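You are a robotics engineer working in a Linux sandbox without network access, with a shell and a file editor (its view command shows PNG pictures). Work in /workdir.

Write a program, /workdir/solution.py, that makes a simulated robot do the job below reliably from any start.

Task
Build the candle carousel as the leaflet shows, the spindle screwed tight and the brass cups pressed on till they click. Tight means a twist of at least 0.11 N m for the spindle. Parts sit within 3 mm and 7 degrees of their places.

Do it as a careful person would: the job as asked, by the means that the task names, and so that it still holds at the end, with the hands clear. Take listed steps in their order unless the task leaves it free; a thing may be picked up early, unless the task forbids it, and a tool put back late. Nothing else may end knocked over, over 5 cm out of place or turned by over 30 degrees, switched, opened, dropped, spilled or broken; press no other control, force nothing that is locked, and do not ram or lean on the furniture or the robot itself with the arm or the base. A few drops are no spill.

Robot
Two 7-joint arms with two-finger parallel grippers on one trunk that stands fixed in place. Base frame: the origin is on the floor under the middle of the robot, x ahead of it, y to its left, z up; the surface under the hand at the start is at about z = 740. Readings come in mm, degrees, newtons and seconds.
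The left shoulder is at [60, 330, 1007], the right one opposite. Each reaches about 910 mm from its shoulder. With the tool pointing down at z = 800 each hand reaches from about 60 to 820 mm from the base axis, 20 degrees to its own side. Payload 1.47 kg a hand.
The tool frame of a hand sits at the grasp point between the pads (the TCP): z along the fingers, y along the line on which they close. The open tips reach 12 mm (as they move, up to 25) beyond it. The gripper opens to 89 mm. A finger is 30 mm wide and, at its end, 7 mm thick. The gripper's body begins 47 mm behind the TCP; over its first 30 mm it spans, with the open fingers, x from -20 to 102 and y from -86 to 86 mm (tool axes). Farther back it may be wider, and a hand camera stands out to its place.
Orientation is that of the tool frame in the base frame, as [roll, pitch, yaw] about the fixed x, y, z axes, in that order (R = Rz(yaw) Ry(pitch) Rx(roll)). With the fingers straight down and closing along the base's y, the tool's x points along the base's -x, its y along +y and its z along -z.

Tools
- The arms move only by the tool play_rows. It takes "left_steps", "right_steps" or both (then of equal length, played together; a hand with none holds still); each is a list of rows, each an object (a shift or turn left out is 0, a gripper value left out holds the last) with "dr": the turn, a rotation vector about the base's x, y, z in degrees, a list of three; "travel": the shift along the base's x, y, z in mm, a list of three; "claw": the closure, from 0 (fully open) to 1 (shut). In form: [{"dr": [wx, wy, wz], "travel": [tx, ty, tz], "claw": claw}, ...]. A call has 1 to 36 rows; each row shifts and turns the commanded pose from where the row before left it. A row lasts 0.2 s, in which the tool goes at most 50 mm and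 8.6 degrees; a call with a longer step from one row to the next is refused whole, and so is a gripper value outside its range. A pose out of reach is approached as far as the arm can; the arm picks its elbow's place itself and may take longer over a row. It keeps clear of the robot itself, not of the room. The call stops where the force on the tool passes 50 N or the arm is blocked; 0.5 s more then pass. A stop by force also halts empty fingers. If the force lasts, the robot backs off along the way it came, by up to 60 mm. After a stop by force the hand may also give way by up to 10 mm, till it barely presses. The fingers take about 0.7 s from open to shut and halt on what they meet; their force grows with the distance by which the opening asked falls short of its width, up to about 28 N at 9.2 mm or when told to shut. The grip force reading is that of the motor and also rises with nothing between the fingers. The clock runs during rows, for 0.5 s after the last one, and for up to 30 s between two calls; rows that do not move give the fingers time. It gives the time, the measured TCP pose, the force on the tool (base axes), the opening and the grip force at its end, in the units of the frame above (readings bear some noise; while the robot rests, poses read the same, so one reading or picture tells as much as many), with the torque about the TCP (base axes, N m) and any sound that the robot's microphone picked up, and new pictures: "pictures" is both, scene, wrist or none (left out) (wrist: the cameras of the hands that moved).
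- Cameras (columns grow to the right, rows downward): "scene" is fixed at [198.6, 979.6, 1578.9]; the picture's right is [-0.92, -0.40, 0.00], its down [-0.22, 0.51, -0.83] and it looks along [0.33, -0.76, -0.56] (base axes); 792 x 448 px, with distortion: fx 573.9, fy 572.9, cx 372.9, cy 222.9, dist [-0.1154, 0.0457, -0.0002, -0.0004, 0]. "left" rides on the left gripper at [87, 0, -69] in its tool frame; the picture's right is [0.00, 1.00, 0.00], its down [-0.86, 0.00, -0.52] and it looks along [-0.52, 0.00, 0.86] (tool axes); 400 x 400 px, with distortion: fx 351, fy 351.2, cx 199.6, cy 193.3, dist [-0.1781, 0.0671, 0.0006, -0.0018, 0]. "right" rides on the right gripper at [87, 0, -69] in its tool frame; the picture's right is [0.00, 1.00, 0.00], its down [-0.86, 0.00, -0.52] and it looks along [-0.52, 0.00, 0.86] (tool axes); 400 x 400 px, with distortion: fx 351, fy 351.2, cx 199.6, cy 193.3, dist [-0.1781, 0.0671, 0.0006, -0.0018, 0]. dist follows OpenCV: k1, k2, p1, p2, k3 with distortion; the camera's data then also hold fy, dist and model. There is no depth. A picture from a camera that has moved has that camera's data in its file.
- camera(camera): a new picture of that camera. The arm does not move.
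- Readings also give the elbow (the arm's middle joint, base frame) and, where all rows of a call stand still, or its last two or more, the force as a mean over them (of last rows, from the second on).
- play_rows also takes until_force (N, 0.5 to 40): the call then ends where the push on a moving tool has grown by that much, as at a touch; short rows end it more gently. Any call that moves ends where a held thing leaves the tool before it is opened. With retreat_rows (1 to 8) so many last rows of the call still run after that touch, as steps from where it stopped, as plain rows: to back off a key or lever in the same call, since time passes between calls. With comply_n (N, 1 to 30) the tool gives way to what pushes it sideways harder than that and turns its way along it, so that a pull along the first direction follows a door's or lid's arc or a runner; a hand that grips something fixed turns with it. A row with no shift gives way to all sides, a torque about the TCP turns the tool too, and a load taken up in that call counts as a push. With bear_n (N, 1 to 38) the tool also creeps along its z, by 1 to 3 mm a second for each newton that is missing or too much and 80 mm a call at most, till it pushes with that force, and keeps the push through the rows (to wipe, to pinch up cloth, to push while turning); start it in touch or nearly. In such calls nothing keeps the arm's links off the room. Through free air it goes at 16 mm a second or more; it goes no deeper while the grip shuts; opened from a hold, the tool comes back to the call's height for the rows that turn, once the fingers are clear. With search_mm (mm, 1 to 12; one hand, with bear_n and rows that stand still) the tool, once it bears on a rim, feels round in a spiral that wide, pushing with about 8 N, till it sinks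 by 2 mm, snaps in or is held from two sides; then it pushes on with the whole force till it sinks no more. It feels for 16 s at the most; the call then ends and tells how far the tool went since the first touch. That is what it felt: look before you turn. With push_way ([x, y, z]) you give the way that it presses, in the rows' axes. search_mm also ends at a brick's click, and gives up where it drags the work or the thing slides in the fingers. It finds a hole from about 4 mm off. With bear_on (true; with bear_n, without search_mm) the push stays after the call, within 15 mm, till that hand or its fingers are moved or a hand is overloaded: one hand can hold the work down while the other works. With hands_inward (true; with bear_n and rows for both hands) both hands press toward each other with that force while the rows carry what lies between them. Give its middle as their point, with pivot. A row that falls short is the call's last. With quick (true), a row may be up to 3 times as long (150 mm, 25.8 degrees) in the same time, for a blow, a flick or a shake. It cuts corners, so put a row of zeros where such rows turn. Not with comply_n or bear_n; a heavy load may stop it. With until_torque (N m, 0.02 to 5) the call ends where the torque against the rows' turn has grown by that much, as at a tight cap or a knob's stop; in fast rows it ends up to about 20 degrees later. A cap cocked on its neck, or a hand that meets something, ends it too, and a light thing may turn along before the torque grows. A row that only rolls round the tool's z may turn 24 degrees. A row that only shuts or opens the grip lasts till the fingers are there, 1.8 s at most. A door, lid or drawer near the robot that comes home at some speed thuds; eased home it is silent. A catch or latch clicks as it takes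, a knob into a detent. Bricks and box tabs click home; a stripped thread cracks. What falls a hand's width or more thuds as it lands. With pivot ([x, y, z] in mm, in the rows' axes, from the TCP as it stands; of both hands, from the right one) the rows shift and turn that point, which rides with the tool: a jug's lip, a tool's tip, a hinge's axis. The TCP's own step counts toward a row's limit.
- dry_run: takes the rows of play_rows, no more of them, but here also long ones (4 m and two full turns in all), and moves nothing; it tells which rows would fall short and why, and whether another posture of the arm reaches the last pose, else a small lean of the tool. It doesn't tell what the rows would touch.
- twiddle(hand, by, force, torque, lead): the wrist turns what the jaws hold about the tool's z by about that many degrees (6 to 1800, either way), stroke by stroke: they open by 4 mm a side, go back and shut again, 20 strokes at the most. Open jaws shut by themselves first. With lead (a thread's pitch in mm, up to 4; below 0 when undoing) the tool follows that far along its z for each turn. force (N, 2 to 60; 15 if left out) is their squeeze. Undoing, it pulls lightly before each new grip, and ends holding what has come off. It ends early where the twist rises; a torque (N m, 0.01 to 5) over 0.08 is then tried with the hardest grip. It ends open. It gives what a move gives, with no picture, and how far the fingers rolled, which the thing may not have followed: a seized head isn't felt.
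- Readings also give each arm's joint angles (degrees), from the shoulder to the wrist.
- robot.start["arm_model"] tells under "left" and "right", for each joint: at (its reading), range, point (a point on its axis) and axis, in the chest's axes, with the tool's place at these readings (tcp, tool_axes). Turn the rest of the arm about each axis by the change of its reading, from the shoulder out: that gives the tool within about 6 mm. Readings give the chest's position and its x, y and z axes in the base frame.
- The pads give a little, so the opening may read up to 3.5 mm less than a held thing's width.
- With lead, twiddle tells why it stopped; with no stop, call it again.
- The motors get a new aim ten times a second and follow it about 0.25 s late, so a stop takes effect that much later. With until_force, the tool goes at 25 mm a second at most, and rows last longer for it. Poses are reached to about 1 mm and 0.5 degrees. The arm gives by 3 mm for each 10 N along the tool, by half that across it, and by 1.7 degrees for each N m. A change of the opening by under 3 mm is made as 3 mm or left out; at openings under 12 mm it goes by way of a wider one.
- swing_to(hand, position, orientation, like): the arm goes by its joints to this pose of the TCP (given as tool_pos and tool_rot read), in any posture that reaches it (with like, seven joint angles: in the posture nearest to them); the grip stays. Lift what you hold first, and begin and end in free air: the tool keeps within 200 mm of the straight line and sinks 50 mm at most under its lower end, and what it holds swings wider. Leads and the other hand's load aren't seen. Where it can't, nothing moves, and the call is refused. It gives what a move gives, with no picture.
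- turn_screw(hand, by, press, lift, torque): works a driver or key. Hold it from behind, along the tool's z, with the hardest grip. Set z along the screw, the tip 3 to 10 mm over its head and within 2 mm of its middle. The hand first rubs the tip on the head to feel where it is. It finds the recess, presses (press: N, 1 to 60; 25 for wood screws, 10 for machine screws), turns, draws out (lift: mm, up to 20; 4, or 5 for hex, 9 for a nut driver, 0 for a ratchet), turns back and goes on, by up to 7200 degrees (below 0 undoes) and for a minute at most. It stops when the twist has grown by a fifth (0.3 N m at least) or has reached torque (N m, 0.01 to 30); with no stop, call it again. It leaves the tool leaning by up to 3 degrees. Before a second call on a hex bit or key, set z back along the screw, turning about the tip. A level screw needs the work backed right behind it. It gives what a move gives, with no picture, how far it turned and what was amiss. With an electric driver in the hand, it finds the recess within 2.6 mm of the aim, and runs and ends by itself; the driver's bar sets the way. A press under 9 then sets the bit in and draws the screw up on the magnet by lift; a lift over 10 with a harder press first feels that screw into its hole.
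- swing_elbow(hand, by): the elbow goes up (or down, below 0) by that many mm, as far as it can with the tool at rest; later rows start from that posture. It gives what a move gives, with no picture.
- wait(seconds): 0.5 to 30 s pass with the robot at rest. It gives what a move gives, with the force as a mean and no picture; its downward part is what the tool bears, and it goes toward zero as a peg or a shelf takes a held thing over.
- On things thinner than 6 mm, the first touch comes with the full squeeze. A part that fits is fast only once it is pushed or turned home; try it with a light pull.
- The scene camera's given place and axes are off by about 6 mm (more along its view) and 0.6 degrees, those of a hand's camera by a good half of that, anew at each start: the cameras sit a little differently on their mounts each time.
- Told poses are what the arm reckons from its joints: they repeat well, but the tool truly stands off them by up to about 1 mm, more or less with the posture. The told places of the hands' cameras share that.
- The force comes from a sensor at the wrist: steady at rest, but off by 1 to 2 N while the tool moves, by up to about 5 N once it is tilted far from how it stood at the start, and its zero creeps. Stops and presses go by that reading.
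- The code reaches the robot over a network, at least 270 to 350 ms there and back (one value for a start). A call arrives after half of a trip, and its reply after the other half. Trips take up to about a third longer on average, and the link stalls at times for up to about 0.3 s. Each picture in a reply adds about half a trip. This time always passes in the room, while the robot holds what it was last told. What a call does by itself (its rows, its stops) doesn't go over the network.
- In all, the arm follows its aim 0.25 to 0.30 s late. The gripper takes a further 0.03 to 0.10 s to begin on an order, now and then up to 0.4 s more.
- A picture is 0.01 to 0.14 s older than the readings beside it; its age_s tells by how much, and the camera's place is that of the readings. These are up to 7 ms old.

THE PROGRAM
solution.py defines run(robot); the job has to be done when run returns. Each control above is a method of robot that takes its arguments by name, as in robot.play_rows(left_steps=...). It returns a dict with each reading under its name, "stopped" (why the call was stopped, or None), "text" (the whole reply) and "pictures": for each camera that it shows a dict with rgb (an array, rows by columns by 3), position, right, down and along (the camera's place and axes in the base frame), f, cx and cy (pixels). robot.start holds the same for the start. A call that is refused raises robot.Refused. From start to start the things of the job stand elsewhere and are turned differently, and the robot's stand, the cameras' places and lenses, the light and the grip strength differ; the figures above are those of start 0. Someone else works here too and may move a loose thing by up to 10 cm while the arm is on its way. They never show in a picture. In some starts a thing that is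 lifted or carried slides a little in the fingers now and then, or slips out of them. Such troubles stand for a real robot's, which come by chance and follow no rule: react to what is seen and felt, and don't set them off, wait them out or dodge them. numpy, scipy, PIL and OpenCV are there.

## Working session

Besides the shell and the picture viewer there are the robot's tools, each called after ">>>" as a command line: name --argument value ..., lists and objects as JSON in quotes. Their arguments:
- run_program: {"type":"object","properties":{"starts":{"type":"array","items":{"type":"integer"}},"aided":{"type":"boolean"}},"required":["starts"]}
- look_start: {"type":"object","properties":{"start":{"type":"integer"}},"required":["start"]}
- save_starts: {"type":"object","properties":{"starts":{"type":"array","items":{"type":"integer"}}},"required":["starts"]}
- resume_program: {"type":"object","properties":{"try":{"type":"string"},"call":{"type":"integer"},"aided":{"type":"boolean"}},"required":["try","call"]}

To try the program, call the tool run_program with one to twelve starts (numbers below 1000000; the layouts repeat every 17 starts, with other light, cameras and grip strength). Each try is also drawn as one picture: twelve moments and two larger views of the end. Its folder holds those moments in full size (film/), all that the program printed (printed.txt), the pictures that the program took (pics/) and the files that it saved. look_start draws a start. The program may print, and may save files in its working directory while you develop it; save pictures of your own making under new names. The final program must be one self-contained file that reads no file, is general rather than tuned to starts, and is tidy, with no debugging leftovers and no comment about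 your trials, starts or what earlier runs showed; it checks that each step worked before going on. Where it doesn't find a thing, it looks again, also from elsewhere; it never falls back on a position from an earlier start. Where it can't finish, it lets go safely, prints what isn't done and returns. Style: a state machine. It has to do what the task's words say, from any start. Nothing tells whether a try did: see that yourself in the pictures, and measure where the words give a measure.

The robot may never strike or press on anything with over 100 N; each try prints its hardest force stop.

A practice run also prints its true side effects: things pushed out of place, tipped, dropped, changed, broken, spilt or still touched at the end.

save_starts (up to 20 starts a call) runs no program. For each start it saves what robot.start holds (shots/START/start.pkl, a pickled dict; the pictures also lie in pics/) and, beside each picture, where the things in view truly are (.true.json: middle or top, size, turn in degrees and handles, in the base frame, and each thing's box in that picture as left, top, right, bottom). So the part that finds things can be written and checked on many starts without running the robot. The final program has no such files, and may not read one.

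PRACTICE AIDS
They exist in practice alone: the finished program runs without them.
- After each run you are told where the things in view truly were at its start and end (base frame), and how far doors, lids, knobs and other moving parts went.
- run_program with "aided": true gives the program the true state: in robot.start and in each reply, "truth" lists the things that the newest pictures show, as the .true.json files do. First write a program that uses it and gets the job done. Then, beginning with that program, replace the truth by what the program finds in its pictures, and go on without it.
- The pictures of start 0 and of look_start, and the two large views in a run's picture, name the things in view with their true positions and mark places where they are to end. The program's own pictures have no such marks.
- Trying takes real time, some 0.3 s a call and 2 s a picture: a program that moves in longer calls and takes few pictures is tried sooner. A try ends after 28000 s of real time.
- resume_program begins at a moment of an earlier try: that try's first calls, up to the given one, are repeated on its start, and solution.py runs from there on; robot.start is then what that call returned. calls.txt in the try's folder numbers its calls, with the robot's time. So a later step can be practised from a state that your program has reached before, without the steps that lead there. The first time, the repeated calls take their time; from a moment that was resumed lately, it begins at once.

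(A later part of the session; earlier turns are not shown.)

```bash
cd /workdir/dev; cat m3_arm.py m4_cell.py m5_plan.py
```

```text
# ---------------------------------------------------------------- the arms

SHOULDER = {"left": np.array([60.0, 330, 1007]), "right": np.array([60.0, -330, 1007])}
MIRROR = {"left": np.array([-1.0, 1, -1, 1, -1, 1, -1]), "right": np.ones(7)}
LOW, HIGH = np.array([[-175.0, -116, -175, 12, -175, -95, -175], [175, 118, 175, 170, 175, 178, 175]])
UPPER, FORE, WRIST = np.array([[52.5, 0, 293], [-77.5, 0, 342.5], [-76, 0, 246.8]])
JOINT_AXES = (2, 1, 2, 1, 2, 1, 2)
# Each link as capsules in its own frame: link, one end, other end, radius.
CAPSULES = [(0, (0, 0, -260), (0, 0, -130), 60), (0, (0, 0, -110), (0, 0, 0), 48),
            (1, (0, -5, 0), (0, 95, 0), 48), (1, (0, 95, 0), (0, 90, 80), 42), (1, (0, 90, 80), (0, 0, 110), 44),
            (1, (0, 0, 110), (0, 0, 200), 46), (2, (-52, 0, -110), (-52, 0, -15), 46), (2, (-52, 0, -60), (0, 0, 0), 46),
            (2, (0, 5, 0), (0, -88, 0), 45), (3, (0, -88, 0), (-65, -85, 85), 38), (3, (-65, -85, 85), (-77, 0, 100), 42),
            (3, (-77, 0, 100), (-77, 0, 190), 42), (4, (0, 0, -160), (0, -60, -80), 36), (4, (0, -60, -80), (0, -68, 0), 32),
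            (4, (0, -65, 0), (0, 25, 0), 40), (5, (0, 15, 0), (-76, 0, -10), 42), (5, (-76, 0, -10), (-76, 0, 70), 42)]
BALLS = np.array([(link, *centre, radius) for link, a, b, radius in CAPSULES
                  for centre in np.linspace(a, b, int(math.dist(a, b) / 40) + 2)])

LINK_SOLIDS = {hand: [[Solid((np.array([a, b])[:, None] + radius * directions(14)).reshape(-1, 3) * [1, MIRROR[hand][0], 1], GREY, False)
                       for link, a, b, radius in CAPSULES if link == k] for k in range(6)] for hand in HANDS}
NO_END = np.zeros((0, 4))


def hand_balls(opening, load=()):
    """Balls (x, y, z, radius) in the tool frame that hold the hand and the points of its load."""
    y, tip = opening / 2, tip_reach(opening)
    balls = [(-45, 0, -102, 32), (92, 0, -82, 34), (58, 0, -108, 26)]
    for s in (-1, 1):
        balls += [(0, s * 26, -74, 44), (0, s * 20, -130, 48), (0, s * (y + 5), tip - 14, 21),
                  (0, s * (y + 10), tip - 45, 24), (0, s * (36 + 0.75 * y), -58 - 0.4 * y, 28)]
    load = np.reshape(load, (-1, 3))
    load = load[np.unique((load / 10).round(), axis=0, return_index=True)[1]]
    return np.r_[balls, np.c_[load, np.full(len(load), 6)]]


def links(hand, Q):
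    """Origins and axes of the seven links for rows of joint angles; the last is the tool."""
    Q = np.atleast_2d(Q) * MIRROR[hand] + [0, 0, 0, 0, 0, 0, 180]
    axes = list(itertools.accumulate((rot_about(axis, Q[:, k]) for k, axis in enumerate(JOINT_AXES)), np.matmul))
    shoulder = np.tile(SHOULDER[hand], (len(Q), 1))
    elbow = shoulder + axes[2] @ UPPER
    wrist = elbow + axes[3] @ FORE
    return np.stack([shoulder, shoulder, elbow, elbow, wrist, wrist, wrist + axes[5] @ WRIST], 1), np.stack(axes, 1)


def tool_at(hand, q):
    origins, axes = links(hand, q)
    return pose(origins[0, 6], axes[0, 6])


def balls_at(hand, Q, end):
    """Centres (for each row of joint angles), radii and links of the balls that hold an arm with its end."""
    origins, axes = links(hand, Q)
    balls = np.r_[BALLS * [1, 1, MIRROR[hand][0], 1, 1], np.c_[np.full(len(end), 6), end]]
    link = balls[:, 0].astype(int)
    return origins[:, link] + np.einsum("nkij,kj->nki", axes[:, link], balls[:, 1:4]), balls[:, 4], link


def postures(hand, T):
    """Joint angles that give a tool pose, for a range of angles of the last joint."""
    q7 = np.arange(-170.0, 171, 2)
    R = T[:3, :3] @ rot_z(-q7 - 180)
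    d = np.einsum("nij,ni->nj", R, T[:3, 3] - SHOULDER[hand] - R @ WRIST)
    with np.errstate(invalid="ignore"):
        bend = np.arccos(((d * d).sum(1) - UPPER @ UPPER - FORE @ FORE) / (2 * norm(UPPER) * norm(FORE)))
        q4 = np.degrees(bend + math.atan2(*UPPER[::2]) - math.atan2(*FORE[::2]))
        v = rot_y(-q4) @ UPPER + FORE
        q5 = np.degrees(np.arcsin(-d[:, 1] / v[:, 0]))
    rows = np.flatnonzero(np.isfinite(q5))
    q5 = np.r_[q5[rows], 180 - q5[rows]]
    R, d, v, q4, q7 = (x[np.tile(rows, 2)] for x in (R, d, v, q4, q7))
    q6 = np.degrees(np.arctan2(v[:, 0] * np.cos(np.radians(q5)), v[:, 2]) - np.arctan2(d[:, 0], d[:, 2]))
    U = R @ rot_y(-q6) @ rot_z(-q5) @ rot_y(-q4)
    q1, q2, q3 = np.degrees([np.arctan2(U[:, 1, 2], U[:, 0, 2]), np.arccos(U[:, 2, 2].clip(-1, 1)), np.arctan2(U[:, 2, 1], -U[:, 2, 0])])
    Q = wrap(np.r_[np.c_[q1, q2, q3, q4, q5, q6, q7], np.c_[q1 + 180, -q2, q3 + 180, q4, q5, q6, q7]] * MIRROR[hand])
    return Q[slack(Q) > 5]


def slack(Q):
    return np.minimum(Q - LOW, HIGH - Q).min(-1)


def strain(Q):
    """Cost of postures: near joint limits, stretched out or twisted."""
    near_limits = (np.maximum(0, 28 - np.minimum(Q - LOW, HIGH - Q)) ** 2).sum(-1)
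    return 0.04 * near_limits + 0.06 * abs(Q[..., 2]) + 0.03 * abs(Q[..., 4]) + 0.1 * np.maximum(0, Q[..., 1])


def follow(hand, q, T):
    """The posture that a straight move from q to a tool pose ends in, or None if the arm can't make it."""
    for _ in range(60):
        origins, axes = (x[0] for x in links(hand, q))
        error = np.r_[T[:3, 3] - origins[6], 3 * turn_of(T[:3, :3] @ axes[6].T)]
        if norm(error) < 0.3:
            return q
        spins = axes[range(7), :, JOINT_AXES] * MIRROR[hand][:, None]
        jacobian = np.c_[np.radians(np.cross(spins, origins[6] - origins[[0, 0, 0, 2, 4, 4, 6]])), 3 * spins].T
        step = jacobian.T @ np.linalg.solve(jacobian @ jacobian.T + 0.01 * np.eye(6), error * min(1, 40 / norm(error)))
        q = q + step
        if slack(q) < 2 or abs(step).max() > 45:
            break
    return None


class Surroundings:
    """What an arm has to keep off: table, room, a cloud of things, itself and the other arm's balls."""

    def __init__(self, hand, room, cloud, other, floor):
        self.hand, self.room, self.cloud, self.floor = hand, room, cloud, floor
        self.tree, self.other = cKDTree(cloud), other

    def beside(self, other):
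        """The same surroundings with the other arm elsewhere."""
        around = copy.copy(self)
        around.other = other
        return around

    def gaps(self, Q, end, floor=TABLE):
        """For each posture the least clearance of the arm with the balls at its end."""
        centres, radii, link = balls_at(self.hand, Q, end)
        moving = centres[:, link > 0]
        gap = np.minimum(self.tree.query(moving, distance_upper_bound=130)[0], moving[..., 2] - floor)
        if self.room:
            gap = np.minimum(gap, self.room.gap(moving) + 10 * (link[link > 0] == 1))
        gap = (gap - radii[link > 0]).min(1)
        forearm = np.r_[(link[:len(BALLS)] < 4) | (BALLS[:, 3] < -70), np.zeros(len(end), bool)]
        pairs = [(link == 6, centres[:, forearm], radii[forearm] - 10), (link >= 4, centres[:, link < 2], radii[link < 2] - 10),
                 (link > 1, self.other[0], self.other[1])]
        for own, others, sizes in pairs:
            own_centres = centres[:, own]
            squares = ((own_centres ** 2).sum(2)[:, :, None] + (others ** 2).sum(2)[:, None]
                       - 2 * own_centres @ others.transpose(0, 2, 1))
            gap = np.minimum(gap, (np.sqrt(abs(squares)) - radii[own, None] - sizes).min((1, 2), initial=999))
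        return gap

    def hand_gap(self, T, boxes):
        """Clearance of the hand's boxes from things and room, and from the table."""
        near = self.cloud[self.tree.query_ball_point(put(T, (20, 0, -70)), 150)]
        points = put(T, box_corners(boxes))
        return min(box_gap(boxes, put(inv(T), near)), self.room.gap(points).min()), points[:, 2].min() - TABLE

    def free_air(self, q, end):
        """The nearest posture above q from which the arm can swing freely, or None."""
        T, least = tool_at(self.hand, q), min(self.gaps(q, end)[0] - 6, 2)
        for slant in (EZ, unit(EZ + 0.6 * unit([430 - T[0, 3], -T[1, 3], 0]))):
            raised = q
            for lift in range(15, 230, 15):
                if raised is None or self.gaps(raised, end)[0] < least:
                    break
                if self.gaps(raised, end, self.floor)[0] > 12:
                    return raised
                raised = follow(self.hand, raised, shifted(T, lift * slant))
        return None

    def passable(self, a, b, end, margin):
        Q = np.linspace(a, b, int(abs(a - b).max() / 3) + 2)
        return all(self.gaps(part, end, self.floor).min() > margin for part in (Q[2::5], Q) if len(part))

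    def route(self, a, b, end):
        """Postures that lead from a to b with the joints moving evenly from each to the next, or None."""
        margin = min(22, self.gaps(np.array([a, b]), end, self.floor).min() - 3)
        if self.passable(a, b, end, margin):
            return [a, b]
        rng = np.random.default_rng(3)
        nodes = a + rng.uniform(0, 1, (700, 1)) * (b - a) + rng.normal(0, 1, (700, 7)) * rng.choice([8, 18, 40], (700, 1))
        nodes[:200] = rng.choice([a, b], 200) + rng.normal(0, 12, (200, 7))
        nodes = nodes[slack(nodes) > 8]
        nodes = np.r_[[a, b], rng.permutation(nodes[self.gaps(nodes, end, self.floor) > 28])[:150]]
        tips = links(self.hand, nodes)[0][:, 6]
        cost = norm(nodes[:, None] - nodes) + 0.3 * norm(tips[:, None] - tips) + 20
        cost += cost ** 2 / 400
        cost[0, 1] = cost[1, 0] = 0
        checked = set()
        for _ in range(250):
            before = dijkstra(cost, indices=0, return_predecessors=True)[1]
            chain = [1]
            while chain[0] > 0:
                chain.insert(0, before[chain[0]])
            if chain[0] < 0:
                break
            for i, j in zip(chain, chain[1:]):
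                if (i, j) not in checked and not self.passable(nodes[i], nodes[j], end, margin if min(i, j) < 2 else 20):
                    cost[i, j] = cost[j, i] = 0
                    break
                checked.add((i, j))
            else:
                return list(nodes[chain])
        return None
# ---------------------------------------------------------------- the robot among the things

PARKED = {"left": np.array([-20.0, -38, 0, 132, 0, 86, 0]), "right": np.array([-6.0, -44, 3, 131, 2, 92, 0])}


class Trouble(Exception):
    """A step did not go as it should."""


class Thing:
    """One part: loose, held in a hand, or mounted on a host."""

    def __init__(self, kind, T):
        self.kind, self.pose, self.failures = kind, T, 0
        self.hand = self.grasp = self.in_hand = self.rest = self.host = self.offset = None

    @property
    def loose(self):
        return not self.hand and not self.host

    @property
    def spot(self):
        return put(self.pose, self.kind.anchor)

    @property
    def cloud(self):
        return put(self.pose, self.kind.cloud)


class Cell:
    """The robot's controls and readings, with what it knows of the room and the things in it."""

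    def __init__(self, robot):
        self.robot, self.reading = robot, dict(robot.start)
        self.room, self.things, self.floor = None, [], TABLE + 170
        self.mounts, self.doubt, self.whites = {hand: np.eye(4) for hand in HANDS}, 5.0, {}

    def call(self, control, **arguments):
        try:
            reply = getattr(self.robot, control)(**arguments)
        except self.robot.Refused as refusal:
            raise Trouble(f"{control} was refused: {refusal}") from refusal
        self.reading.update(reply)
        self.update_poses()
        return reply

    def update_poses(self):
        for thing in self.things:
            if thing.hand:
                thing.pose = self.tool(thing.hand) @ thing.in_hand
            elif thing.host:
                thing.pose = thing.host.pose @ thing.offset

    def tool(self, hand):
        axes = Rotation.from_euler("xyz", self.reading[hand + "_tool_rot"], degrees=True).as_matrix()
        return pose(self.reading[hand + "_tool_pos"], axes)

    def joints(self, hand):
        return np.array(self.reading[hand + "_joint angles"], float)

    def opening(self, hand):
        return max(0.0, self.reading[hand + "_opening"])

    def force(self, hand):
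        return np.array(self.reading[hand + "_contact_force"], float)

    def load(self, hand):
        return next((thing for thing in self.things if thing.hand == hand), None)

    def all_of(self, kind):
        return [thing for thing in self.things if thing.kind is kind]

    def end(self, hand):
        load = self.load(hand)
        return hand_balls(self.opening(hand), put(load.in_hand, load.kind.cloud) if load else ())

    def surroundings(self, hand, without=(), parked=False):
        """The obstacles of an arm, with the other arm as it stands or as it would stand parked."""
        other = OTHER[hand]
        clouds = [thing.cloud for thing in self.things if not thing.hand and thing not in without]
        cloud = np.concatenate(clouds + [self.room.cloud if self.room else np.zeros((1, 3))])
        balls = balls_at(other, PARKED[other], hand_balls(89)) if parked else balls_at(other, self.joints(other), self.end(other))
        return Surroundings(hand, self.room, cloud, balls, self.floor)

    def shapes(self, without=()):
        return [(t.kind.solids, t.pose) for t in self.things if t not in without] + (self.room.screens() if self.room else [])

    def arm_shapes(self, hand):
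        origins, axes = links(hand, self.joints(hand))
        shapes = [(solids, pose(origins[0, k], axes[0, k])) for k, solids in enumerate(LINK_SOLIDS[hand])]
        return shapes + [(hand_solids(self.opening(hand)) + LENS_BOX, self.tool(hand))]

    def view_of(self, camera, picture):
        screens = [shape for hand in HANDS if hand != camera for shape in self.arm_shapes(hand)]
        if camera in HANDS:
            screens.append((hand_solids(self.opening(camera)), self.tool(camera)))
        doubt = self.doubt if camera in HANDS else 7.0
        return View(picture, camera, screens, doubt, self.mounts.get(camera), self.whites.get(camera))

    def look(self, camera):
        return self.view_of(camera, self.call("camera", camera=camera)["pictures"][camera])

    def play(self, hand, rows, **options):
        """Play rows with one hand; returns why it stopped early, or None."""
        for start in range(0, len(rows), 36):
            stop = self.call("play_rows", **{hand + "_steps": rows[start:start + 36]}, **options)["stopped"]
            if stop:
                return stop
        return None

    def glide(self, hand, T, pace=25.0, **options):
        """Straight move to a tool pose at 'pace' mm a row; returns why it stopped early, or None."""
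        now = self.tool(hand)
        shift, spin = T[:3, 3] - now[:3, 3], turn_of(T[:3, :3] @ now[:3, :3].T)
        count = math.ceil(max(norm(shift) / pace, norm(spin) / 5, 1))
        return self.play(hand, [{"travel": (shift / count).tolist(), "dr": (spin / count).tolist()}] * count, **options)

    def move(self, hand, T, pace=25.0, within=2.0, **options):
        """Straight move that has to arrive."""
        for _ in range(4):
            distance, twist = apart(T, self.tool(hand))
            if distance < within and twist < within:
                return
            stop = self.glide(hand, T, pace, **options)
            if stop:
                raise Trouble(f"the {hand} hand was stopped: {stop}")
        if apart(T, self.tool(hand))[0] > within + 1.5:
            raise Trouble(f"the {hand} hand falls short of its aim")

    def set_opening(self, hand, opening):
        if opening == 0 or abs(opening - self.opening(hand)) > 2:
            self.play(hand, [{"claw": float(np.clip(1 - opening / 89, 0, 1))}])

    def swing(self, hand, q):
        T = tool_at(hand, q)
        orientation = Rotation.from_matrix(T[:3, :3]).as_euler("xyz", degrees=True)
        stop = self.call("swing_to", hand=hand, position=T[:3, 3].tolist(), orientation=orientation.tolist(), like=q.tolist())["stopped"]
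        if stop:
            raise Trouble(f"the {hand} arm was stopped: {stop}")

    def go(self, hand, q, make_way=True):
        """Rise into free air, swing over and come down into a posture. The other arm is parked if need be."""
        end, around = self.end(hand), self.surroundings(hand)
        start, goal = around.free_air(self.joints(hand), end), around.free_air(q, end)
        route = None if start is None or goal is None else around.route(start, goal, end)
        if not route:
            if not make_way:
                raise Trouble(f"no free way for the {hand} arm")
            self.go(OTHER[hand], PARKED[OTHER[hand]], False)
            return self.go(hand, q, False)
        self.move(hand, tool_at(hand, start))
        for a, b in zip(route, route[1:]):
            pieces = math.ceil(max(abs(b - a)[:6].max() / 70, abs(b - a)[6] / 150, 0.01))
            for between in np.linspace(a, b, pieces + 1)[1:]:
                self.swing(hand, between)
        return self.move(hand, tool_at(hand, q))

    def park(self, hand):
        if abs(self.joints(hand) - PARKED[hand]).max() > 12:
            self.go(hand, PARKED[hand])
# ---------------------------------------------------------------- choosing grasps and viewpoints

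DRAW_BACK = 55


def drawn_back(T, by=DRAW_BACK):
    return T @ pose((0, 0, -by))


class Stance:
    """A hand at a part: the tool's pose, and the postures there and drawn back along the fingers."""

    def __init__(self, cost, hand, q, back=None, grasp=None, part=None):
        self.cost, self.hand, self.q, self.back, self.grasp, self.part = cost, hand, q, back, grasp, part
        self.tool, self.onward = tool_at(hand, q), None


def best_first(trials):
    """Each trial yields rising costs and, if it succeeds, a Stance at last. Yields the stances, cheapest first."""
    heap = [(0, k, trial) for k, trial in enumerate(trials)]
    while heap:
        _, k, trial = heapq.heappop(heap)
        if isinstance(trial, Stance):
            yield trial
            continue
        step = next(trial, None)
        if step is not None:
            heapq.heappush(heap, (step.cost, k, step) if isinstance(step, Stance) else (step, k, trial))


def best(trials):
    return next(best_first(trials), None)


def good_postures(around, Q, end, near=None, floor=TABLE):
    """The few best of some postures that keep clear, with their costs."""
    Q = Q[::len(Q) // 70 + 1]
    gaps = around.gaps(Q, end, floor)
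    costs = strain(Q) + 0.015 * np.maximum(0, 45 - gaps) ** 2
    if near is not None:
        costs += 0.02 * abs(Q - near).sum(1)
    return [(costs[k], Q[k]) for k in np.argsort(costs) if gaps[k] > 13][:9:3]


def stance_trial(around, kind, grasp, part, tool, cost, near=None):
    """Can the hand stand so at a part, draw back from there empty, and rise from there loaded?"""
    yield cost
    Q = postures(around.hand, tool)
    if not len(Q):
        return
    yield cost + strain(Q).min()
    least = np.inf
    for T in [drawn_back(tool, d) for d in (0, 18, 36, DRAW_BACK)] + [shifted(tool, EZ * h) for h in (20, 45)]:
        gap, above = around.hand_gap(T, grasp.boxes)
        least = min(least, gap)
        if gap < 2 or above < 1.2:
            return
    cost += 0.2 * max(0, 12 - least) ** 2
    yield cost + strain(Q).min()
    empty, loaded = hand_balls(grasp.opening), hand_balls(grasp.width, put(inv(tool) @ part, kind.cloud))
    for extra, q in good_postures(around, Q, NO_END, near):
        yield cost + extra
        back = follow(around.hand, q, drawn_back(tool))
        if back is not None and around.free_air(back, empty) is not None and around.free_air(q, loaded) is not None:
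            yield Stance(cost + extra, around.hand, q, back, grasp, part)
            return


class Planner:
    """Plans how one part gets from where it is to one of its goals (poses)."""

    def __init__(self, cell, thing, goals):
        self.cell, self.thing, self.kind, self.goals = cell, thing, thing.kind, goals
        self.around = {hand: cell.surroundings(hand, [thing], parked=True) for hand in HANDS}
        self.known = {}

    def once(self, key, work):
            self.known[key] = work()

    def placing(self, hand, grasp, in_hand, goals, near=None):
        """The best stance in which the held part lies at one of the goals, given as (cost, pose)."""
        parts = ((cost, goal @ spin) for cost, goal in goals for spin in self.kind.spins)
        return best(stance_trial(self.around[hand], self.kind, grasp, part, part @ inv(in_hand), cost, near) for cost, part in parts)

    def fitting(self, hand, grasp):
        return grasp.fitting and self.once((hand, grasp), lambda: self.placing(hand, grasp, grasp.in_hand, self.goals))

    def takers(self, giver, grasp, in_hand):
        """Fitting grasps that the other hand can take meanwhile: (cost, grasp, its tool in the giver's tool frame)."""
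        own, offers = box_points(grasp.boxes), []
        for other in self.kind.grasps:
            fitting = self.fitting(OTHER[giver], other)
            for spin in self.kind.spins[::2] if fitting else ():
                T = in_hand @ spin @ other.tool
                gap = np.inf
                for A in (T, drawn_back(T, 25), shifted(T, EZ * 25)):
                    gap = min(gap, box_gap(other.boxes, put(inv(A), own))) if gap > 8 else gap
                if gap > 8:
                    offers.append((other.cost + fitting.cost + 0.1 * max(0, 25 - gap) ** 2, other, T))
        return sorted(offers, key=lambda offer: offer[0])

    def free_spots(self, hand):
        """Places on the table with room for the part, as (cost, point); handy ones are cheapest."""
        grid = np.mgrid[320:640:30, -400:400:30, TABLE:TABLE + 1].reshape(3, -1).T
        room = np.minimum(cKDTree(self.around[hand].cloud[:, :2]).query(grid[:, :2])[0], self.cell.room.gap(grid + EZ * 20))
        room -= self.kind.reach
        costs = 0.04 * norm(grid[:, :2] - [430, 0.4 * SHOULDER[hand][1]]) + 0.01 * np.maximum(0, 90 - room) ** 2
        return [(costs[k], grid[k]) for k in np.argsort(costs) if room[k] > 12]

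    def resting(self, hand, grasp, in_hand, attitude):
        """The best stance for laying the part down in that attitude, turned any way."""
        height = -(self.kind.hull @ attitude[2]).min()
        middle = attitude @ self.kind.anchor * [1, 1, 0]
        spins = [rot_z(a) for a in range(0, 360, 30)]
        parts = [(cost, pose(spot + EZ * height - spin @ middle, spin @ attitude))
                 for cost, spot in self.free_spots(hand)[:24:4] for spin in spins]
        return best(stance_trial(self.around[hand], self.kind, grasp, part, part @ inv(in_hand), cost) for cost, part in parts)

    def onward(self, hand, grasp):
        """The cost of going on from a grasp: to the goal, by the other hand, or by way of the table."""
        fitting = self.fitting(hand, grasp)
        if fitting:
            return fitting.cost
        takers = self.takers(hand, grasp, grasp.in_hand)
        if takers:
            return 15 + takers[0][0]
        if self.kind.stands and self.resting(hand, grasp, grasp.in_hand, UPRIGHT):
            return 50
        return None

    def pick_trial(self, hand, grasp, spin, penalty):
        part = self.thing.pose @ spin
        for step in stance_trial(self.around[hand], self.kind, grasp, part, part @ grasp.tool, grasp.cost + penalty):
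            if not isinstance(step, Stance):
                yield step
                continue
            yield step.cost
            onward = self.once(("onward", hand, grasp.in_hand.tobytes(), grasp.opening), lambda: self.onward(hand, grasp))
            if onward is not None:
                step.cost += onward
                yield step

    def pick(self, failed):
        """The best stance for picking the part up; grasps that failed on it before cost more."""
        stances = best_first(self.pick_trial(hand, grasp, spin, 15 * failed.count(grasp))
                             for hand in HANDS for grasp in self.kind.grasps for spin in self.kind.spins)
        return next(stances, None)

    def meeting_trial(self, giver, cost, tool, grasp, relative):
        taker, other = OTHER[giver], tool @ relative
        yield cost
        Q, P = postures(giver, tool), postures(taker, other)
        if not len(Q) or not len(P):
            return
        yield cost + strain(Q).min() + strain(P).min()
        giving, taking = self.around[giver], self.around[taker]
        for extra, q in good_postures(giving, Q, self.cell.end(giver), floor=giving.floor)[:1]:
            beside = taking.beside(balls_at(giver, q, hand_balls(self.thing.grasp.opening)))
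            for more, p in good_postures(beside, P, NO_END):
                back, away = follow(taker, p, drawn_back(other)), follow(giver, q, drawn_back(tool))
                if back is None or away is None:
                    continue
                empty = hand_balls(grasp.opening)
                if min(beside.gaps(back, empty, taking.floor)[0], taking.gaps(p, empty, taking.floor)[0]) > 13:
                    stance = Stance(cost + extra + more, giver, q, away)
                    stance.onward = Stance(0, taker, p, back, grasp)
                    yield stance
                    return

    def meeting(self):
        """The giver's stance for a handover low over a free part of the table; 'onward' is the taker's."""
        giver, rng, trials = self.thing.hand, np.random.default_rng(4), []
        takers = self.takers(giver, self.thing.grasp, self.thing.in_hand)[:12]
        spots = self.free_spots(giver)[:40]
        if not takers or not spots:
            return None
        inward = unit([0.35, -0.6 * np.sign(SHOULDER[giver][1]), -0.7])
        for axes in Rotation.random(2500, random_state=4).as_matrix():
            cost, grasp, relative = takers[rng.integers(len(takers))]
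            lean = angle(axes[:, 2], inward), angle(axes @ relative[:3, 2], inward * [1, -1, 1])
            if max(lean) < 75:
                price, spot = spots[rng.integers(len(spots))]
                height = rng.uniform(110, 260)
                tool = pose(spot + EZ * height - axes @ relative[:3, 3] / 2, axes)
                trials.append(self.meeting_trial(giver, cost + 0.3 * price + 0.04 * height + 0.08 * sum(lean), tool, grasp, relative))
        return best(trials)


def viewpoint(cell, hand, marks, ranges, elevations, wish=None, ignore=(), parked=False):
    """The best stance from which a hand's camera sees the marks; 'wish' prices each line of sight."""
    marks = np.reshape(marks, (-1, 3))
    around, end, near = cell.surroundings(hand, parked=parked), cell.end(hand), cell.joints(hand)
    screens = cell.shapes(ignore) + ([] if parked else cell.arm_shapes(OTHER[hand]))

    def trial(cost, distance, elevation, azimuth, roll):
        axes = rot_z(azimuth) @ rot_y(90 + elevation) @ rot_z(90 + roll)
        eye = marks.mean(0) - axes[:, 2] * distance
        cost += wish(axes[:, 2]) if wish else 0
        yield cost
        Q = postures(hand, pose(eye, axes) @ inv(LENS))
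        if len(Q):
            yield cost + strain(Q).min()
            cost += 60 * (cast(eye, screens, marks - eye)[0] < 1).mean()
            yield cost + strain(Q).min()
            for extra, q in good_postures(around, Q, end, near, cell.floor)[:1]:
                yield Stance(cost + extra, hand, q)

    choices = itertools.product(enumerate(ranges), enumerate(elevations), range(0, 360, 20), (0, 60, -60, 120, -120, 180))
    return best(trial(5 * i + 3 * j + 0.02 * abs(roll), distance, elevation, azimuth, roll)
                for (i, distance), (j, elevation), azimuth, roll in choices)
```

```bash
cd /workdir/dev; cat m5b_eyes.py x_dev.py off.py e3.py
```

```text
# ---------------------------------------------------------------- finding and measuring things

STEEP, SHALLOW = (50, 62, 38, 74), (22, 32, 12, 44)
IN_GRIP, SEATED = (5.0, 0.5, 5.0, 1.5, 8.0, 3.0), (3.0, 3.0, 1.5, 1.5, 1.5, 3.0)


def like(kind, T, model):
    """A round part's pose, spun about its axis so that it comes nearest to another pose."""
    return pose(T[:3, 3], align(model[:3, 2], T[:3, 2]) @ model[:3, :3]) if kind.round else T


def marks_of(thing):
    return thing.cloud[::len(thing.kind.cloud) // 12]


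def away_from(views, degrees=55):
    """Prices lines of sight by how near they are to those of earlier pictures."""
    return lambda sight: sum(0.02 * max(0, degrees - angle(sight, view.pose[:3, 2])) ** 2 for view in views)


class Eyes:
    """Takes pictures from chosen places and keeps the cell's things up to date."""

    def __init__(self, cell):
        self.cell = cell

    def look_at(self, hand, marks, ranges, elevations, wish=None, ignore=()):
        """A list with a picture of the marks, or an empty one. With no hand named, the handier one looks alone."""
        stances = [viewpoint(self.cell, h, marks, ranges, elevations, wish, ignore, not hand) for h in ([hand] if hand else HANDS)]
        stance = min(filter(None, stances), key=lambda s: s.cost, default=None)
        if not stance:
            return []
        if not hand:
            self.cell.park(OTHER[stance.hand])
        self.cell.go(stance.hand, stance.q, False)
        return [self.cell.look(stance.hand)]

    def look_twice(self, marks, ranges, ignore):
        views = self.look_at(None, marks, ranges, STEEP, None, ignore)
        return views + self.look_at(views[0].name if views else None, marks, ranges, STEEP, away_from(views), ignore)

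    def find_room(self, views):
        """Find the two racks, by which the rest of the room is known."""
        solids = Room.RACKS + [Solid(CANDLE.solids[0].corners + hole, GOLD) for hole in Room.HOLES]
        surface, evidence = np.r_[skin(solids[:2], 14), skin(solids[2:], 8) * ([1] * 7 + [3])], [Evidence(v, []) for v in views]
        grid = np.mgrid[400:860:8, -150:520:8, TABLE:TABLE + 1, -6:7:4].reshape(4, -1).T
        k = weigh(evidence, surface, rot_z(grid[:, 3]), grid[:, :3])[0].argmax()
        body = Body(solids, pose(grid[k, :3], rot_z(grid[k, 3])), LEVEL)
        fit([body], views)
        dbg("room", body.pose[:3, 3], heading(body.pose[:, 0]), body.support, body.count)
        if body.good(0.6, 80):
            self.cell.room = Room(body.pose)
        return body.good(0.6, 80)

    def survey(self, shift):
        """Pictures of the whole table from above; 'shift' varies the viewpoints from round to round."""
        cell, views = self.cell, []
        wall, kit = cell.room.pose[1, 3] + Room.RIGHT_WALL, cell.room.pose[1, 3] + 200
        rows = np.linspace(kit - 110, wall + 130, 4)
        for hand, ys in zip(HANDS, (rows[:2], rows[2:])):
            cell.park(OTHER[hand])
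            cell.set_opening(hand, 89)
            for x, y in zip((420, 740, 740, 420), ys[[0, 0, 1, 1]]):
                wanted = rot_z(shift) @ unit([0.4, 0, -0.9])
                views += self.look_at(hand, [x, y, TABLE], (420, 380), (66, 56, 46), lambda sight: 0.3 * angle(sight, wanted))
        for hand in HANDS:
            whites = [view.white for view in views if view.name == hand]
            if whites:
                cell.whites.setdefault(hand, np.median(whites, axis=0))
        return views

    def calibrate(self, base):
        """Find how each camera sits on its hand, from pictures of the base and of the hand's own pads."""
        cell, views, pads = self.cell, [], []
        for hand in HANDS:
            cell.park(OTHER[hand])
            cell.set_opening(hand, 45)
            own = []
            for distance, elevations in ((215, STEEP), (215, STEEP), (300, STEEP), (230, (36, 48)), (215, STEEP)):
                for view in self.look_at(hand, base.spot, (distance, distance + 40), elevations, away_from(own, 65), [base]):
                    own.append(view)
                    pads.append(Body(hand_solids(cell.opening(hand)), cell.tool(hand), FIXED, only=view))
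            views += own
        self.track_base(base, views)
        body = Body(BASE.solids, base.pose, LEVEL)
        for view in views:
            view.doubt = 0.6
        for _ in range(2):
            fit([body] + pads, views, cell.shapes([base]), (14, 10, 6, 3, 2), mounts=cell.mounts)
        dbg("calibrated", body.support, body.count, [p.support for p in pads], [(m[:3, 3], turn_of(m[:3, :3])) for m in cell.mounts.values()])
        if not body.good(0.6, 200):
            cell.mounts = {hand: np.eye(4) for hand in HANDS}
            raise Trouble("the pictures of the base don't agree")
        base.pose, cell.doubt = body.pose, 1.0

    def refit(self, thing, views, evidence, datum=None):
        """Fit a loose thing where it is believed to be."""
        screens = self.cell.shapes([thing])
        body = Body(thing.kind.solids, thing.pose, LEVEL if thing.kind is BASE else LOOSE, feet=thing.kind.hull)
        fit([body], views, screens, datum=datum)
        body = settle(thing.kind, body, views, screens, datum)
        body.rate(thing.kind, evidence)
        return body

    def track_base(self, base, views, datum=None):
        """Follow the base, with all that is on it, to where the pictures show it."""
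        cell = self.cell
        carousel = [thing for thing in cell.things if thing.host or thing is base]
        evidence = [Evidence(view, cell.shapes([base])) for view in views]
        body = self.refit(base, views, evidence, datum)
        if not body.good(0.55, 30) or body.match < 0.3:
            screens = cell.shapes(carousel)
            body = search(BASE, [Evidence(view, screens) for view in views], screens, base.spot, 140)
        if not body:
            return False
        base.pose = like(BASE, body.pose, base.pose)
        cell.update_poses()
        return self.spin_base(base, views, 175)

    def spin_base(self, base, views, span):
        brass = [thing for thing in self.cell.things if thing.host and thing.kind.key == GOLD]
        ring = np.array([(0, 0, 3), (1, 0, 3), (-1, 0, 3), (0, 1, 3), (0, -1, 3)])
        marks = [stud + ring for stud in STUDS] + [put(inv(base.pose) @ t.pose, ring * [9, 9, 0] + t.kind.anchor) for t in brass]
        T = spun_to_marks(views, self.cell.shapes(brass + [base]), base.pose, np.concatenate(marks), span, colour_cue(GOLD))
        if T is not None:
            base.pose = T
            self.cell.update_poses()
        return T is not None

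    def spin_hub(self, hub, views, span):
        """Read the hub's turn from its blades, and then from its empty slots."""
        cell = self.cell
        vanes = [thing for thing in cell.things if thing.host is hub]
        if vanes and span > 20:
            marks = np.concatenate([put(vane.offset, [(x, 0, 12.9) for x in (50, 62, 74, 86)]) for vane in vanes])
            T = spun_to_marks(views, cell.shapes(vanes + [hub]), hub.pose, marks, span, colour_cue(RED))
            if T is None:
                return False
            self.reseat(hub, T)
        empty = [slot for slot in SLOTS if all(apart(slot, vane.offset)[1] > 30 for vane in vanes)]
        if not empty:
            return True
        marks = np.concatenate([put(slot, [(x, 0, -1.2) for x in (2, 6, 10, 14, 18)]) for slot in empty])
        screens = cell.shapes([hub]) + [(HUB.solids[1:2], hub.pose)]
        T = spun_to_marks(views, screens, hub.pose, marks, 8 if vanes else 31, slot_cue)
        if T is not None:
            self.reseat(hub, T)
        return T is not None

    def reseat(self, thing, T):
        """Take a measured pose as that of the base or of a part mounted on it."""
        if thing.host:
            thing.offset = inv(thing.host.pose) @ T
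        thing.pose = T
        self.cell.update_poses()

    def take_stock(self, views, near, radius):
        """Check the loose things round a place and look for others there. Returns those that were seen well."""
        cell, seen = self.cell, []
        for base in cell.all_of(BASE):
            if any(view.within(view.pixels(base.spot), 30) for view in views):
                self.track_base(base, views)
                seen.append(base)
        loose = [thing for thing in cell.things if thing.loose and thing.kind is not BASE]
        evidence = [Evidence(view, cell.shapes(loose)) for view in views]
        for thing in loose:
            showing = [e for e in evidence if e.view.within(e.view.pixels(thing.spot), 10)]
            if not showing or norm(thing.spot[:2] - near[:2]) > radius:
                continue
            body = self.refit(thing, [e.view for e in showing], showing)
            dbg("  refit", thing.kind.name, thing.spot, body.support, body.count, body.match, body.in_sight)
            if body.good(0.65) and body.match > 0.45 and (not thing.kind.stands or body.pose[2, 2] > 0.999):
                thing.pose = body.pose
                seen.append(thing)
            elif body.in_sight > 150:
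                cell.things.remove(thing)
        for item in evidence:
            item.explain([(thing.kind.solids, thing.pose) for thing in cell.things if thing.loose])
        for kind in KIT:
            seen += self.discover(kind, evidence, near, radius, seen)
        return seen

    def discover(self, kind, evidence, near, radius, seen):
        """New things of a kind where the pictures show colours that nothing known explains."""
        cell, found, tried = self.cell, [], []
        for _ in range(KIT[kind] + 5):
            spare = [thing for thing in cell.all_of(kind) if thing.loose and thing not in seen + found and kind is not BASE]
            if len(cell.all_of(kind)) - len(spare) >= KIT[kind]:
                break
            spots = np.concatenate([item.seeds(kind.key, TABLE + 15, 4) for item in evidence])
            spots = spots[(norm(spots[:, :2] - near[:2]) < radius) & (cell.room.gap(spots) > 0) & (spots[:, 0] > 190)]
            for core in tried:
                spots = spots[norm(spots - core) > max(25, 0.5 * kind.reach)]
            crowd = cKDTree(spots).query_ball_point(spots, 20, return_length=True) if len(spots) else np.zeros(1)
            if crowd.max() < 8:
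                break
            core = spots[crowd.argmax()]
            showing = [e for e in evidence if e.view.within(e.view.pixels(core), 6)]
            body = search(kind, showing, cell.shapes(), core, 25 + 0.7 * kind.reach)
            if not body or not body.good(0.8):
                wider = search(kind, showing, cell.shapes(), core, 25 + 0.7 * kind.reach, True) if kind is not BASE else None
                body = max(filter(None, (body, wider)), key=lambda b: b.support + b.match, default=None)
            dbg("  search", kind.name, core, crowd.max(), body and (put(body.pose, kind.anchor), body.support, body.count, body.match))
            if not body or body.support + body.match < 1.1:
                tried.append(core)
                continue
            if len(cell.all_of(kind)) >= KIT[kind]:
                cell.things.remove(min(spare, key=lambda thing: norm(thing.spot - core)))
            found.append(Thing(kind, body.pose))
            cell.things.append(found[-1])
            for item in evidence:
                item.explain([(kind.solids, body.pose)])
        return found

    def held_body(self, thing, views, datum):
        """Fit a held part, allowing for a slide or turn between the pads."""
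        cell, kind, tool = self.cell, thing.kind, self.cell.tool(thing.hand)
        screens = cell.shapes([thing])
        evidence = [Evidence(view, screens) for view in views]

        def fitted(T):
            body = Body(kind.solids, T, IN_GRIP, tool[:3, :3], put(inv(T) @ tool, EZ * 15))
            fit([body], views, screens, datum=datum)
            body.rate(kind, evidence)
            return body

        body = fitted(thing.pose)
        if not body.good(0.7) or body.match < 0.5:
            slides = np.mgrid[-24:25:4, -24:25:4, -90:91:6, -10:11:10].reshape(4, -1).T
            rotations = rot_z(slides[:, 3]) @ rot_y(slides[:, 2])
            positions = rotations @ (thing.in_hand[:3, 3] - EZ * 15) + EZ * 15 + slides[:, :2] @ [EX, EZ]
            poses = tool[:3, :3] @ rotations @ thing.in_hand[:3, :3], put(tool, positions)
            other = best_of(kind, evidence, screens, *poses, 4, False, datum)
            body = max([body] + ([fitted(other.pose)] if other else []), key=lambda b: b.support + b.match)
        dbg("  held", kind.name, body.support, body.count, body.match, (inv(tool) @ body.pose)[:3, 3] - thing.in_hand[:3, 3], apart(body.pose, thing.pose))
        if not body.good(0.45) or body.match < 0.3:
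            raise Trouble(f"the {kind.name} doesn't show in the {thing.hand} hand")
        return body

    def measure_held(self, thing, views, datum, host=None):
        """Measure a held part in the grip, and in the same pictures the host that it is to go on."""
        cell = self.cell
        body = self.held_body(thing, views, datum)
        if host:
            spread = LEVEL if host.kind is BASE else SEATED
            target = Body(host.kind.solids, host.pose, spread)
            fit([body, target], views, cell.shapes([thing, host]), (12, 8, 4, 2), datum)
            dbg("  host", host.kind.name, target.support, target.count, target.pose[:3, 3] - host.pose[:3, 3], apart(target.pose, host.pose))
            if not target.good(0.5, 20):
                return False
            base = cell.all_of(BASE)[0]
            T = target.pose if host.kind is BASE else like(host.kind, target.pose, host.pose)
            self.reseat(base, shifted(base.pose, T[:3, 3] - host.pose[:3, 3]))
            self.reseat(host, T)
        thing.in_hand = inv(cell.tool(thing.hand)) @ like(thing.kind, body.pose, thing.pose)
        cell.update_poses()
        return not host or host.kind is not HUB or self.spin_hub(host, views, 175)
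# ---- dev hooks
import pickle as _pk, time as _tm, os as _os, io as _io, sys as _sys
_LOG = []; _N = [0]; _T0 = _tm.time(); _OUT = []; OFFLINE = False
def _fmt(x):
    if isinstance(x, np.ndarray): return '[' + ' '.join(_fmt(v) for v in x) + ']'
    if isinstance(x, (float, np.floating)): return '%.2f' % x if abs(x) < 10 else '%.1f' % x
    if isinstance(x, (list, tuple)): return '(' + ' '.join(_fmt(v) for v in x) + ')'
    return str(x)
def dbg(*a):
    line = ' '.join(_fmt(x) for x in a)
    if OFFLINE: _sys.stdout.write(line + '\n')
    else:
        with open('dbg.txt', 'a') as f: f.write(line + '\n')
_KINDS = {k.name: k for k in KIT}
_GR = {id(g): (k.name, i) for k in KIT for i, g in enumerate(k.grasps)}
_LS = {id(s): (h, i) for h in HANDS for i, s in enumerate(LINK_SOLIDS[h])}
_CL = {c.__name__: c for c in (Job, Cell, Eyes, Thing, Room, View, Stance, Solid, Grasp)}
class _P(_pk.Pickler):
    def persistent_id(s, o):
        if isinstance(o, Kind): return ('k', o.name)
        if id(o) in _GR: return ('g',) + _GR[id(o)]
        if id(o) in _LS: return ('l',) + _LS[id(o)]
        if o is s.robot: return ('r',)
        if isinstance(o, type) and o.__name__ in _CL: return ('c', o.__name__)
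class _U(_pk.Unpickler):
    def persistent_load(s, p):
        if p[0] == 'k': return _KINDS[p[1]]
        if p[0] == 'g': return _KINDS[p[1]].grasps[p[2]]
        if p[0] == 'l': return LINK_SOLIDS[p[1]][p[2]]
        if p[0] == 'c': return _CL[p[1]]
        return s.robot
def _solid_state(s): return (s.corners, s.material, s.crisp)
Solid.__getstate__ = _solid_state
Solid.__setstate__ = lambda s, st: Solid.__init__(s, *st)
def _view_state(v):
    d = dict(v.__dict__); d.pop('maps'); d['image'] = d['image'].astype(np.float16); return d
def _view_set(v, d):
    v.__dict__.update(d); v.image = v.image.astype(np.float32); v.maps = v.materials()
View.__getstate__ = _view_state; View.__setstate__ = _view_set
def dbg_state(job, state):
    dbg('== %s call %d t %.0f real %.0f cpu %.0f' % (state.__name__, _N[0], job.cell.reading['t'], _tm.time() - _T0, _tm.process_time()), job.thing and job.thing.kind.name)
    if OFFLINE: return
    with open('state_%04d_%s.pkl' % (_N[0], state.__name__), 'wb') as f:
        p = _P(f); p.robot = job.cell.robot; p.dump(job)
def load_state(path, robot):
    u = _U(open(path, 'rb')); u.robot = robot; job = u.load()
    n, name = _os.path.basename(path)[6:-4].split('_', 1); _N[0] = int(n)
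    return job, getattr(job, name)
_call = Cell.call
def _logged(self, control, **a):
    try: reply = _call(self, control, **a)
    except Trouble as e:
        dbg('   refused', str(e)[:300]); raise
    _N[0] += 1
    if not OFFLINE:
        with open('log.pkl', 'ab') as f: _pk.dump((_N[0], control, a, reply), f)
    extra = [l for l in reply['text'].split('\n') if 'sound' in l.lower() or 'heard' in l.lower()]
    if reply.get('stopped') or extra: dbg('   call', _N[0], control, reply.get('stopped'), extra)
    if control == 'swing_to':
        dq = abs(self.joints(a['hand']) - a['like']).max()
        if dq > 6: dbg('   swing dq', dq, self.joints(a['hand']), np.array(a['like']))
    return reply
Cell.call = _logged
_go = Cell.go
def _logged_go(self, hand, q, make_way=True):
    _go(self, hand, q, make_way)
    dq = abs(self.joints(hand) - q).max(); gap = self.surroundings(hand).gaps(self.joints(hand), NO_END)[0]
    if dq > 10 or gap < 12: dbg('   go dq', dq, 'gap', gap, self.joints(hand), q)
Cell.go = _logged_go
RESUME = None
def run(robot):
    if RESUME: job, state = load_state(RESUME, robot); job.cell.reading.update(robot.start)
    else: job = Job(robot); state = job.orient
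    job.run(state)
    dbg('end real %.0f' % (_tm.time() - _T0))
    for t in job.cell.things: dbg(t.kind.name, t.spot, t.pose[:3, 2], 'mounted' if t.host else t.hand or '')
from lib import *
import lib, pickle, glob, types, time
def rundir(r): return glob.glob('/workdir/runs/%03d_*'%r)[0] if isinstance(r,int) else r
def log(r):
    out={}; f=open(rundir(r)+'/log.pkl','rb')
    while True:
        try: n,c,a,rep=pickle.load(f)
        except EOFError: return out
        out[n]=(c,a,rep)
class Diverged(BaseException): pass
class Replay:
    class Refused(Exception): pass
    def __init__(s,L,n,strict=True): s.L,s.n,s.strict=L,n,strict
    def __getattr__(s,name):
        def f(**a):
            s.n+=1
            if s.n not in s.L or s.L[s.n][0]!=name: raise Diverged((s.n,name,s.L.get(s.n,[None])[0]))
            return s.L[s.n][2]
        return f
def state(r,n,L=None,name='*'):
    p=sorted(glob.glob(rundir(r)+'/state_%04d_%s.pkl'%(n,name)),key=lambda p:__import__('os').path.getmtime(p))[0]
    return load_state(p,Replay(L or {},n))
def view(job,L,n):
    c,a,rep=L[n]; cell=job.cell; keep=dict(cell.reading)
    for k in sorted(L):
        if k<=n: cell.reading.update(L[k][2])
    v=cell.view_of(a['camera'],rep['pictures'][a['camera']]); v.truth=rep.get('truth'); v.rgb=rep['pictures'][a['camera']]['rgb']; cell.reading=keep
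    return v
PAL=np.array([(110,110,110),(120,200,230),(20,60,120),(0,0,255),(0,255,255),(255,0,0)],float)
def mats(v,scale=1):
    m=v.maps.copy(); m[...,GREY]*=1-m[...,BLACK]
    return cv2.resize(np.clip(m@PAL,0,255).astype(np.uint8),None,fx=scale,fy=scale,interpolation=cv2.INTER_NEAREST)[::-1,::-1]
def draw(v,items=(),scale=1,screens=None):
    im=np.clip(v.image[...,::-1]*130,0,255).astype(np.uint8); im=cv2.resize(im,None,fx=scale,fy=scale,interpolation=cv2.INTER_CUBIC)
    items=[(s,shifted(T,v.drift)) for s,T in items]
    for k,(solids,T) in enumerate(items):
        o=v.outline(solids,T,(v.screens if screens is None else screens)+items[:k]+items[k+1:],3)
        if not len(o): continue
        e=v.edges(o,T,3)
        for u,k in zip(v.pixels(put(T,o[:,:3])),e):
            cv2.circle(im,tuple(np.round((u+0.5)*scale-0.5).astype(int)),0 if scale<2 else 1,(0,255,0) if abs(k)<1.3 else (255,0,0) if np.isfinite(k) else (255,0,255),-1)
    return np.ascontiguousarray(im[::-1,::-1])
def crop(im,v,spot,half,scale=1):
    u=(v.size-1-v.pixels(np.array(spot,float)))*scale; h=half*scale
    return cv2.getRectSubPix(np.ascontiguousarray(im),(2*h,2*h),tuple(u.astype(float)))
def grid(ims,name='a.png',cols=3):
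    ims=list(ims)
    while len(ims)%cols: ims.append(np.zeros_like(ims[0]))
    cv2.imwrite('/workdir/view/'+name,np.vstack([np.hstack(ims[i:i+cols]) for i in range(0,len(ims),cols)]))
def cams(L): return [(n,a['camera']) for n,(c,a,r) in L.items() if c=='camera']
def _mount(self):
    cell, thing, hand = self.cell, self.thing, self.thing.hand
    cell.call('wait', seconds=0.5)
    def rep(tag, stop): dbg(tag, stop and stop[:60], self.height(), cell.tool(hand)[:3,3], cell.force(hand), np.array(cell.reading[hand+'_ft_torque']), [l for l in cell.reading['text'].split('\n') if not l.startswith(('left','right','t:','chest'))])
    def tr(c):
        r=cell.call('camera', camera=c); dbg([(t['centre'],t['tilt']) for t in r['truth'] if t['name'] in('candle cup','carousel base')])
    for k in range(14):
        rep('push', cell.play(hand, [{'travel':[0,0,-1]}]))
        if 'click' in cell.reading['text']: break
    dbg(cell.reading['text'], list(cell.reading))
    for k in range(2): rep('push', cell.play(hand, [{'travel':[0,0,-1]}]))
    tr('right')
    for k in range(5): rep('up', cell.play(hand, [{'travel':[0,0,2]}]))
    tr('right'); tr('left')
_mount.__name__='mount'
Job.mount=_mount
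```

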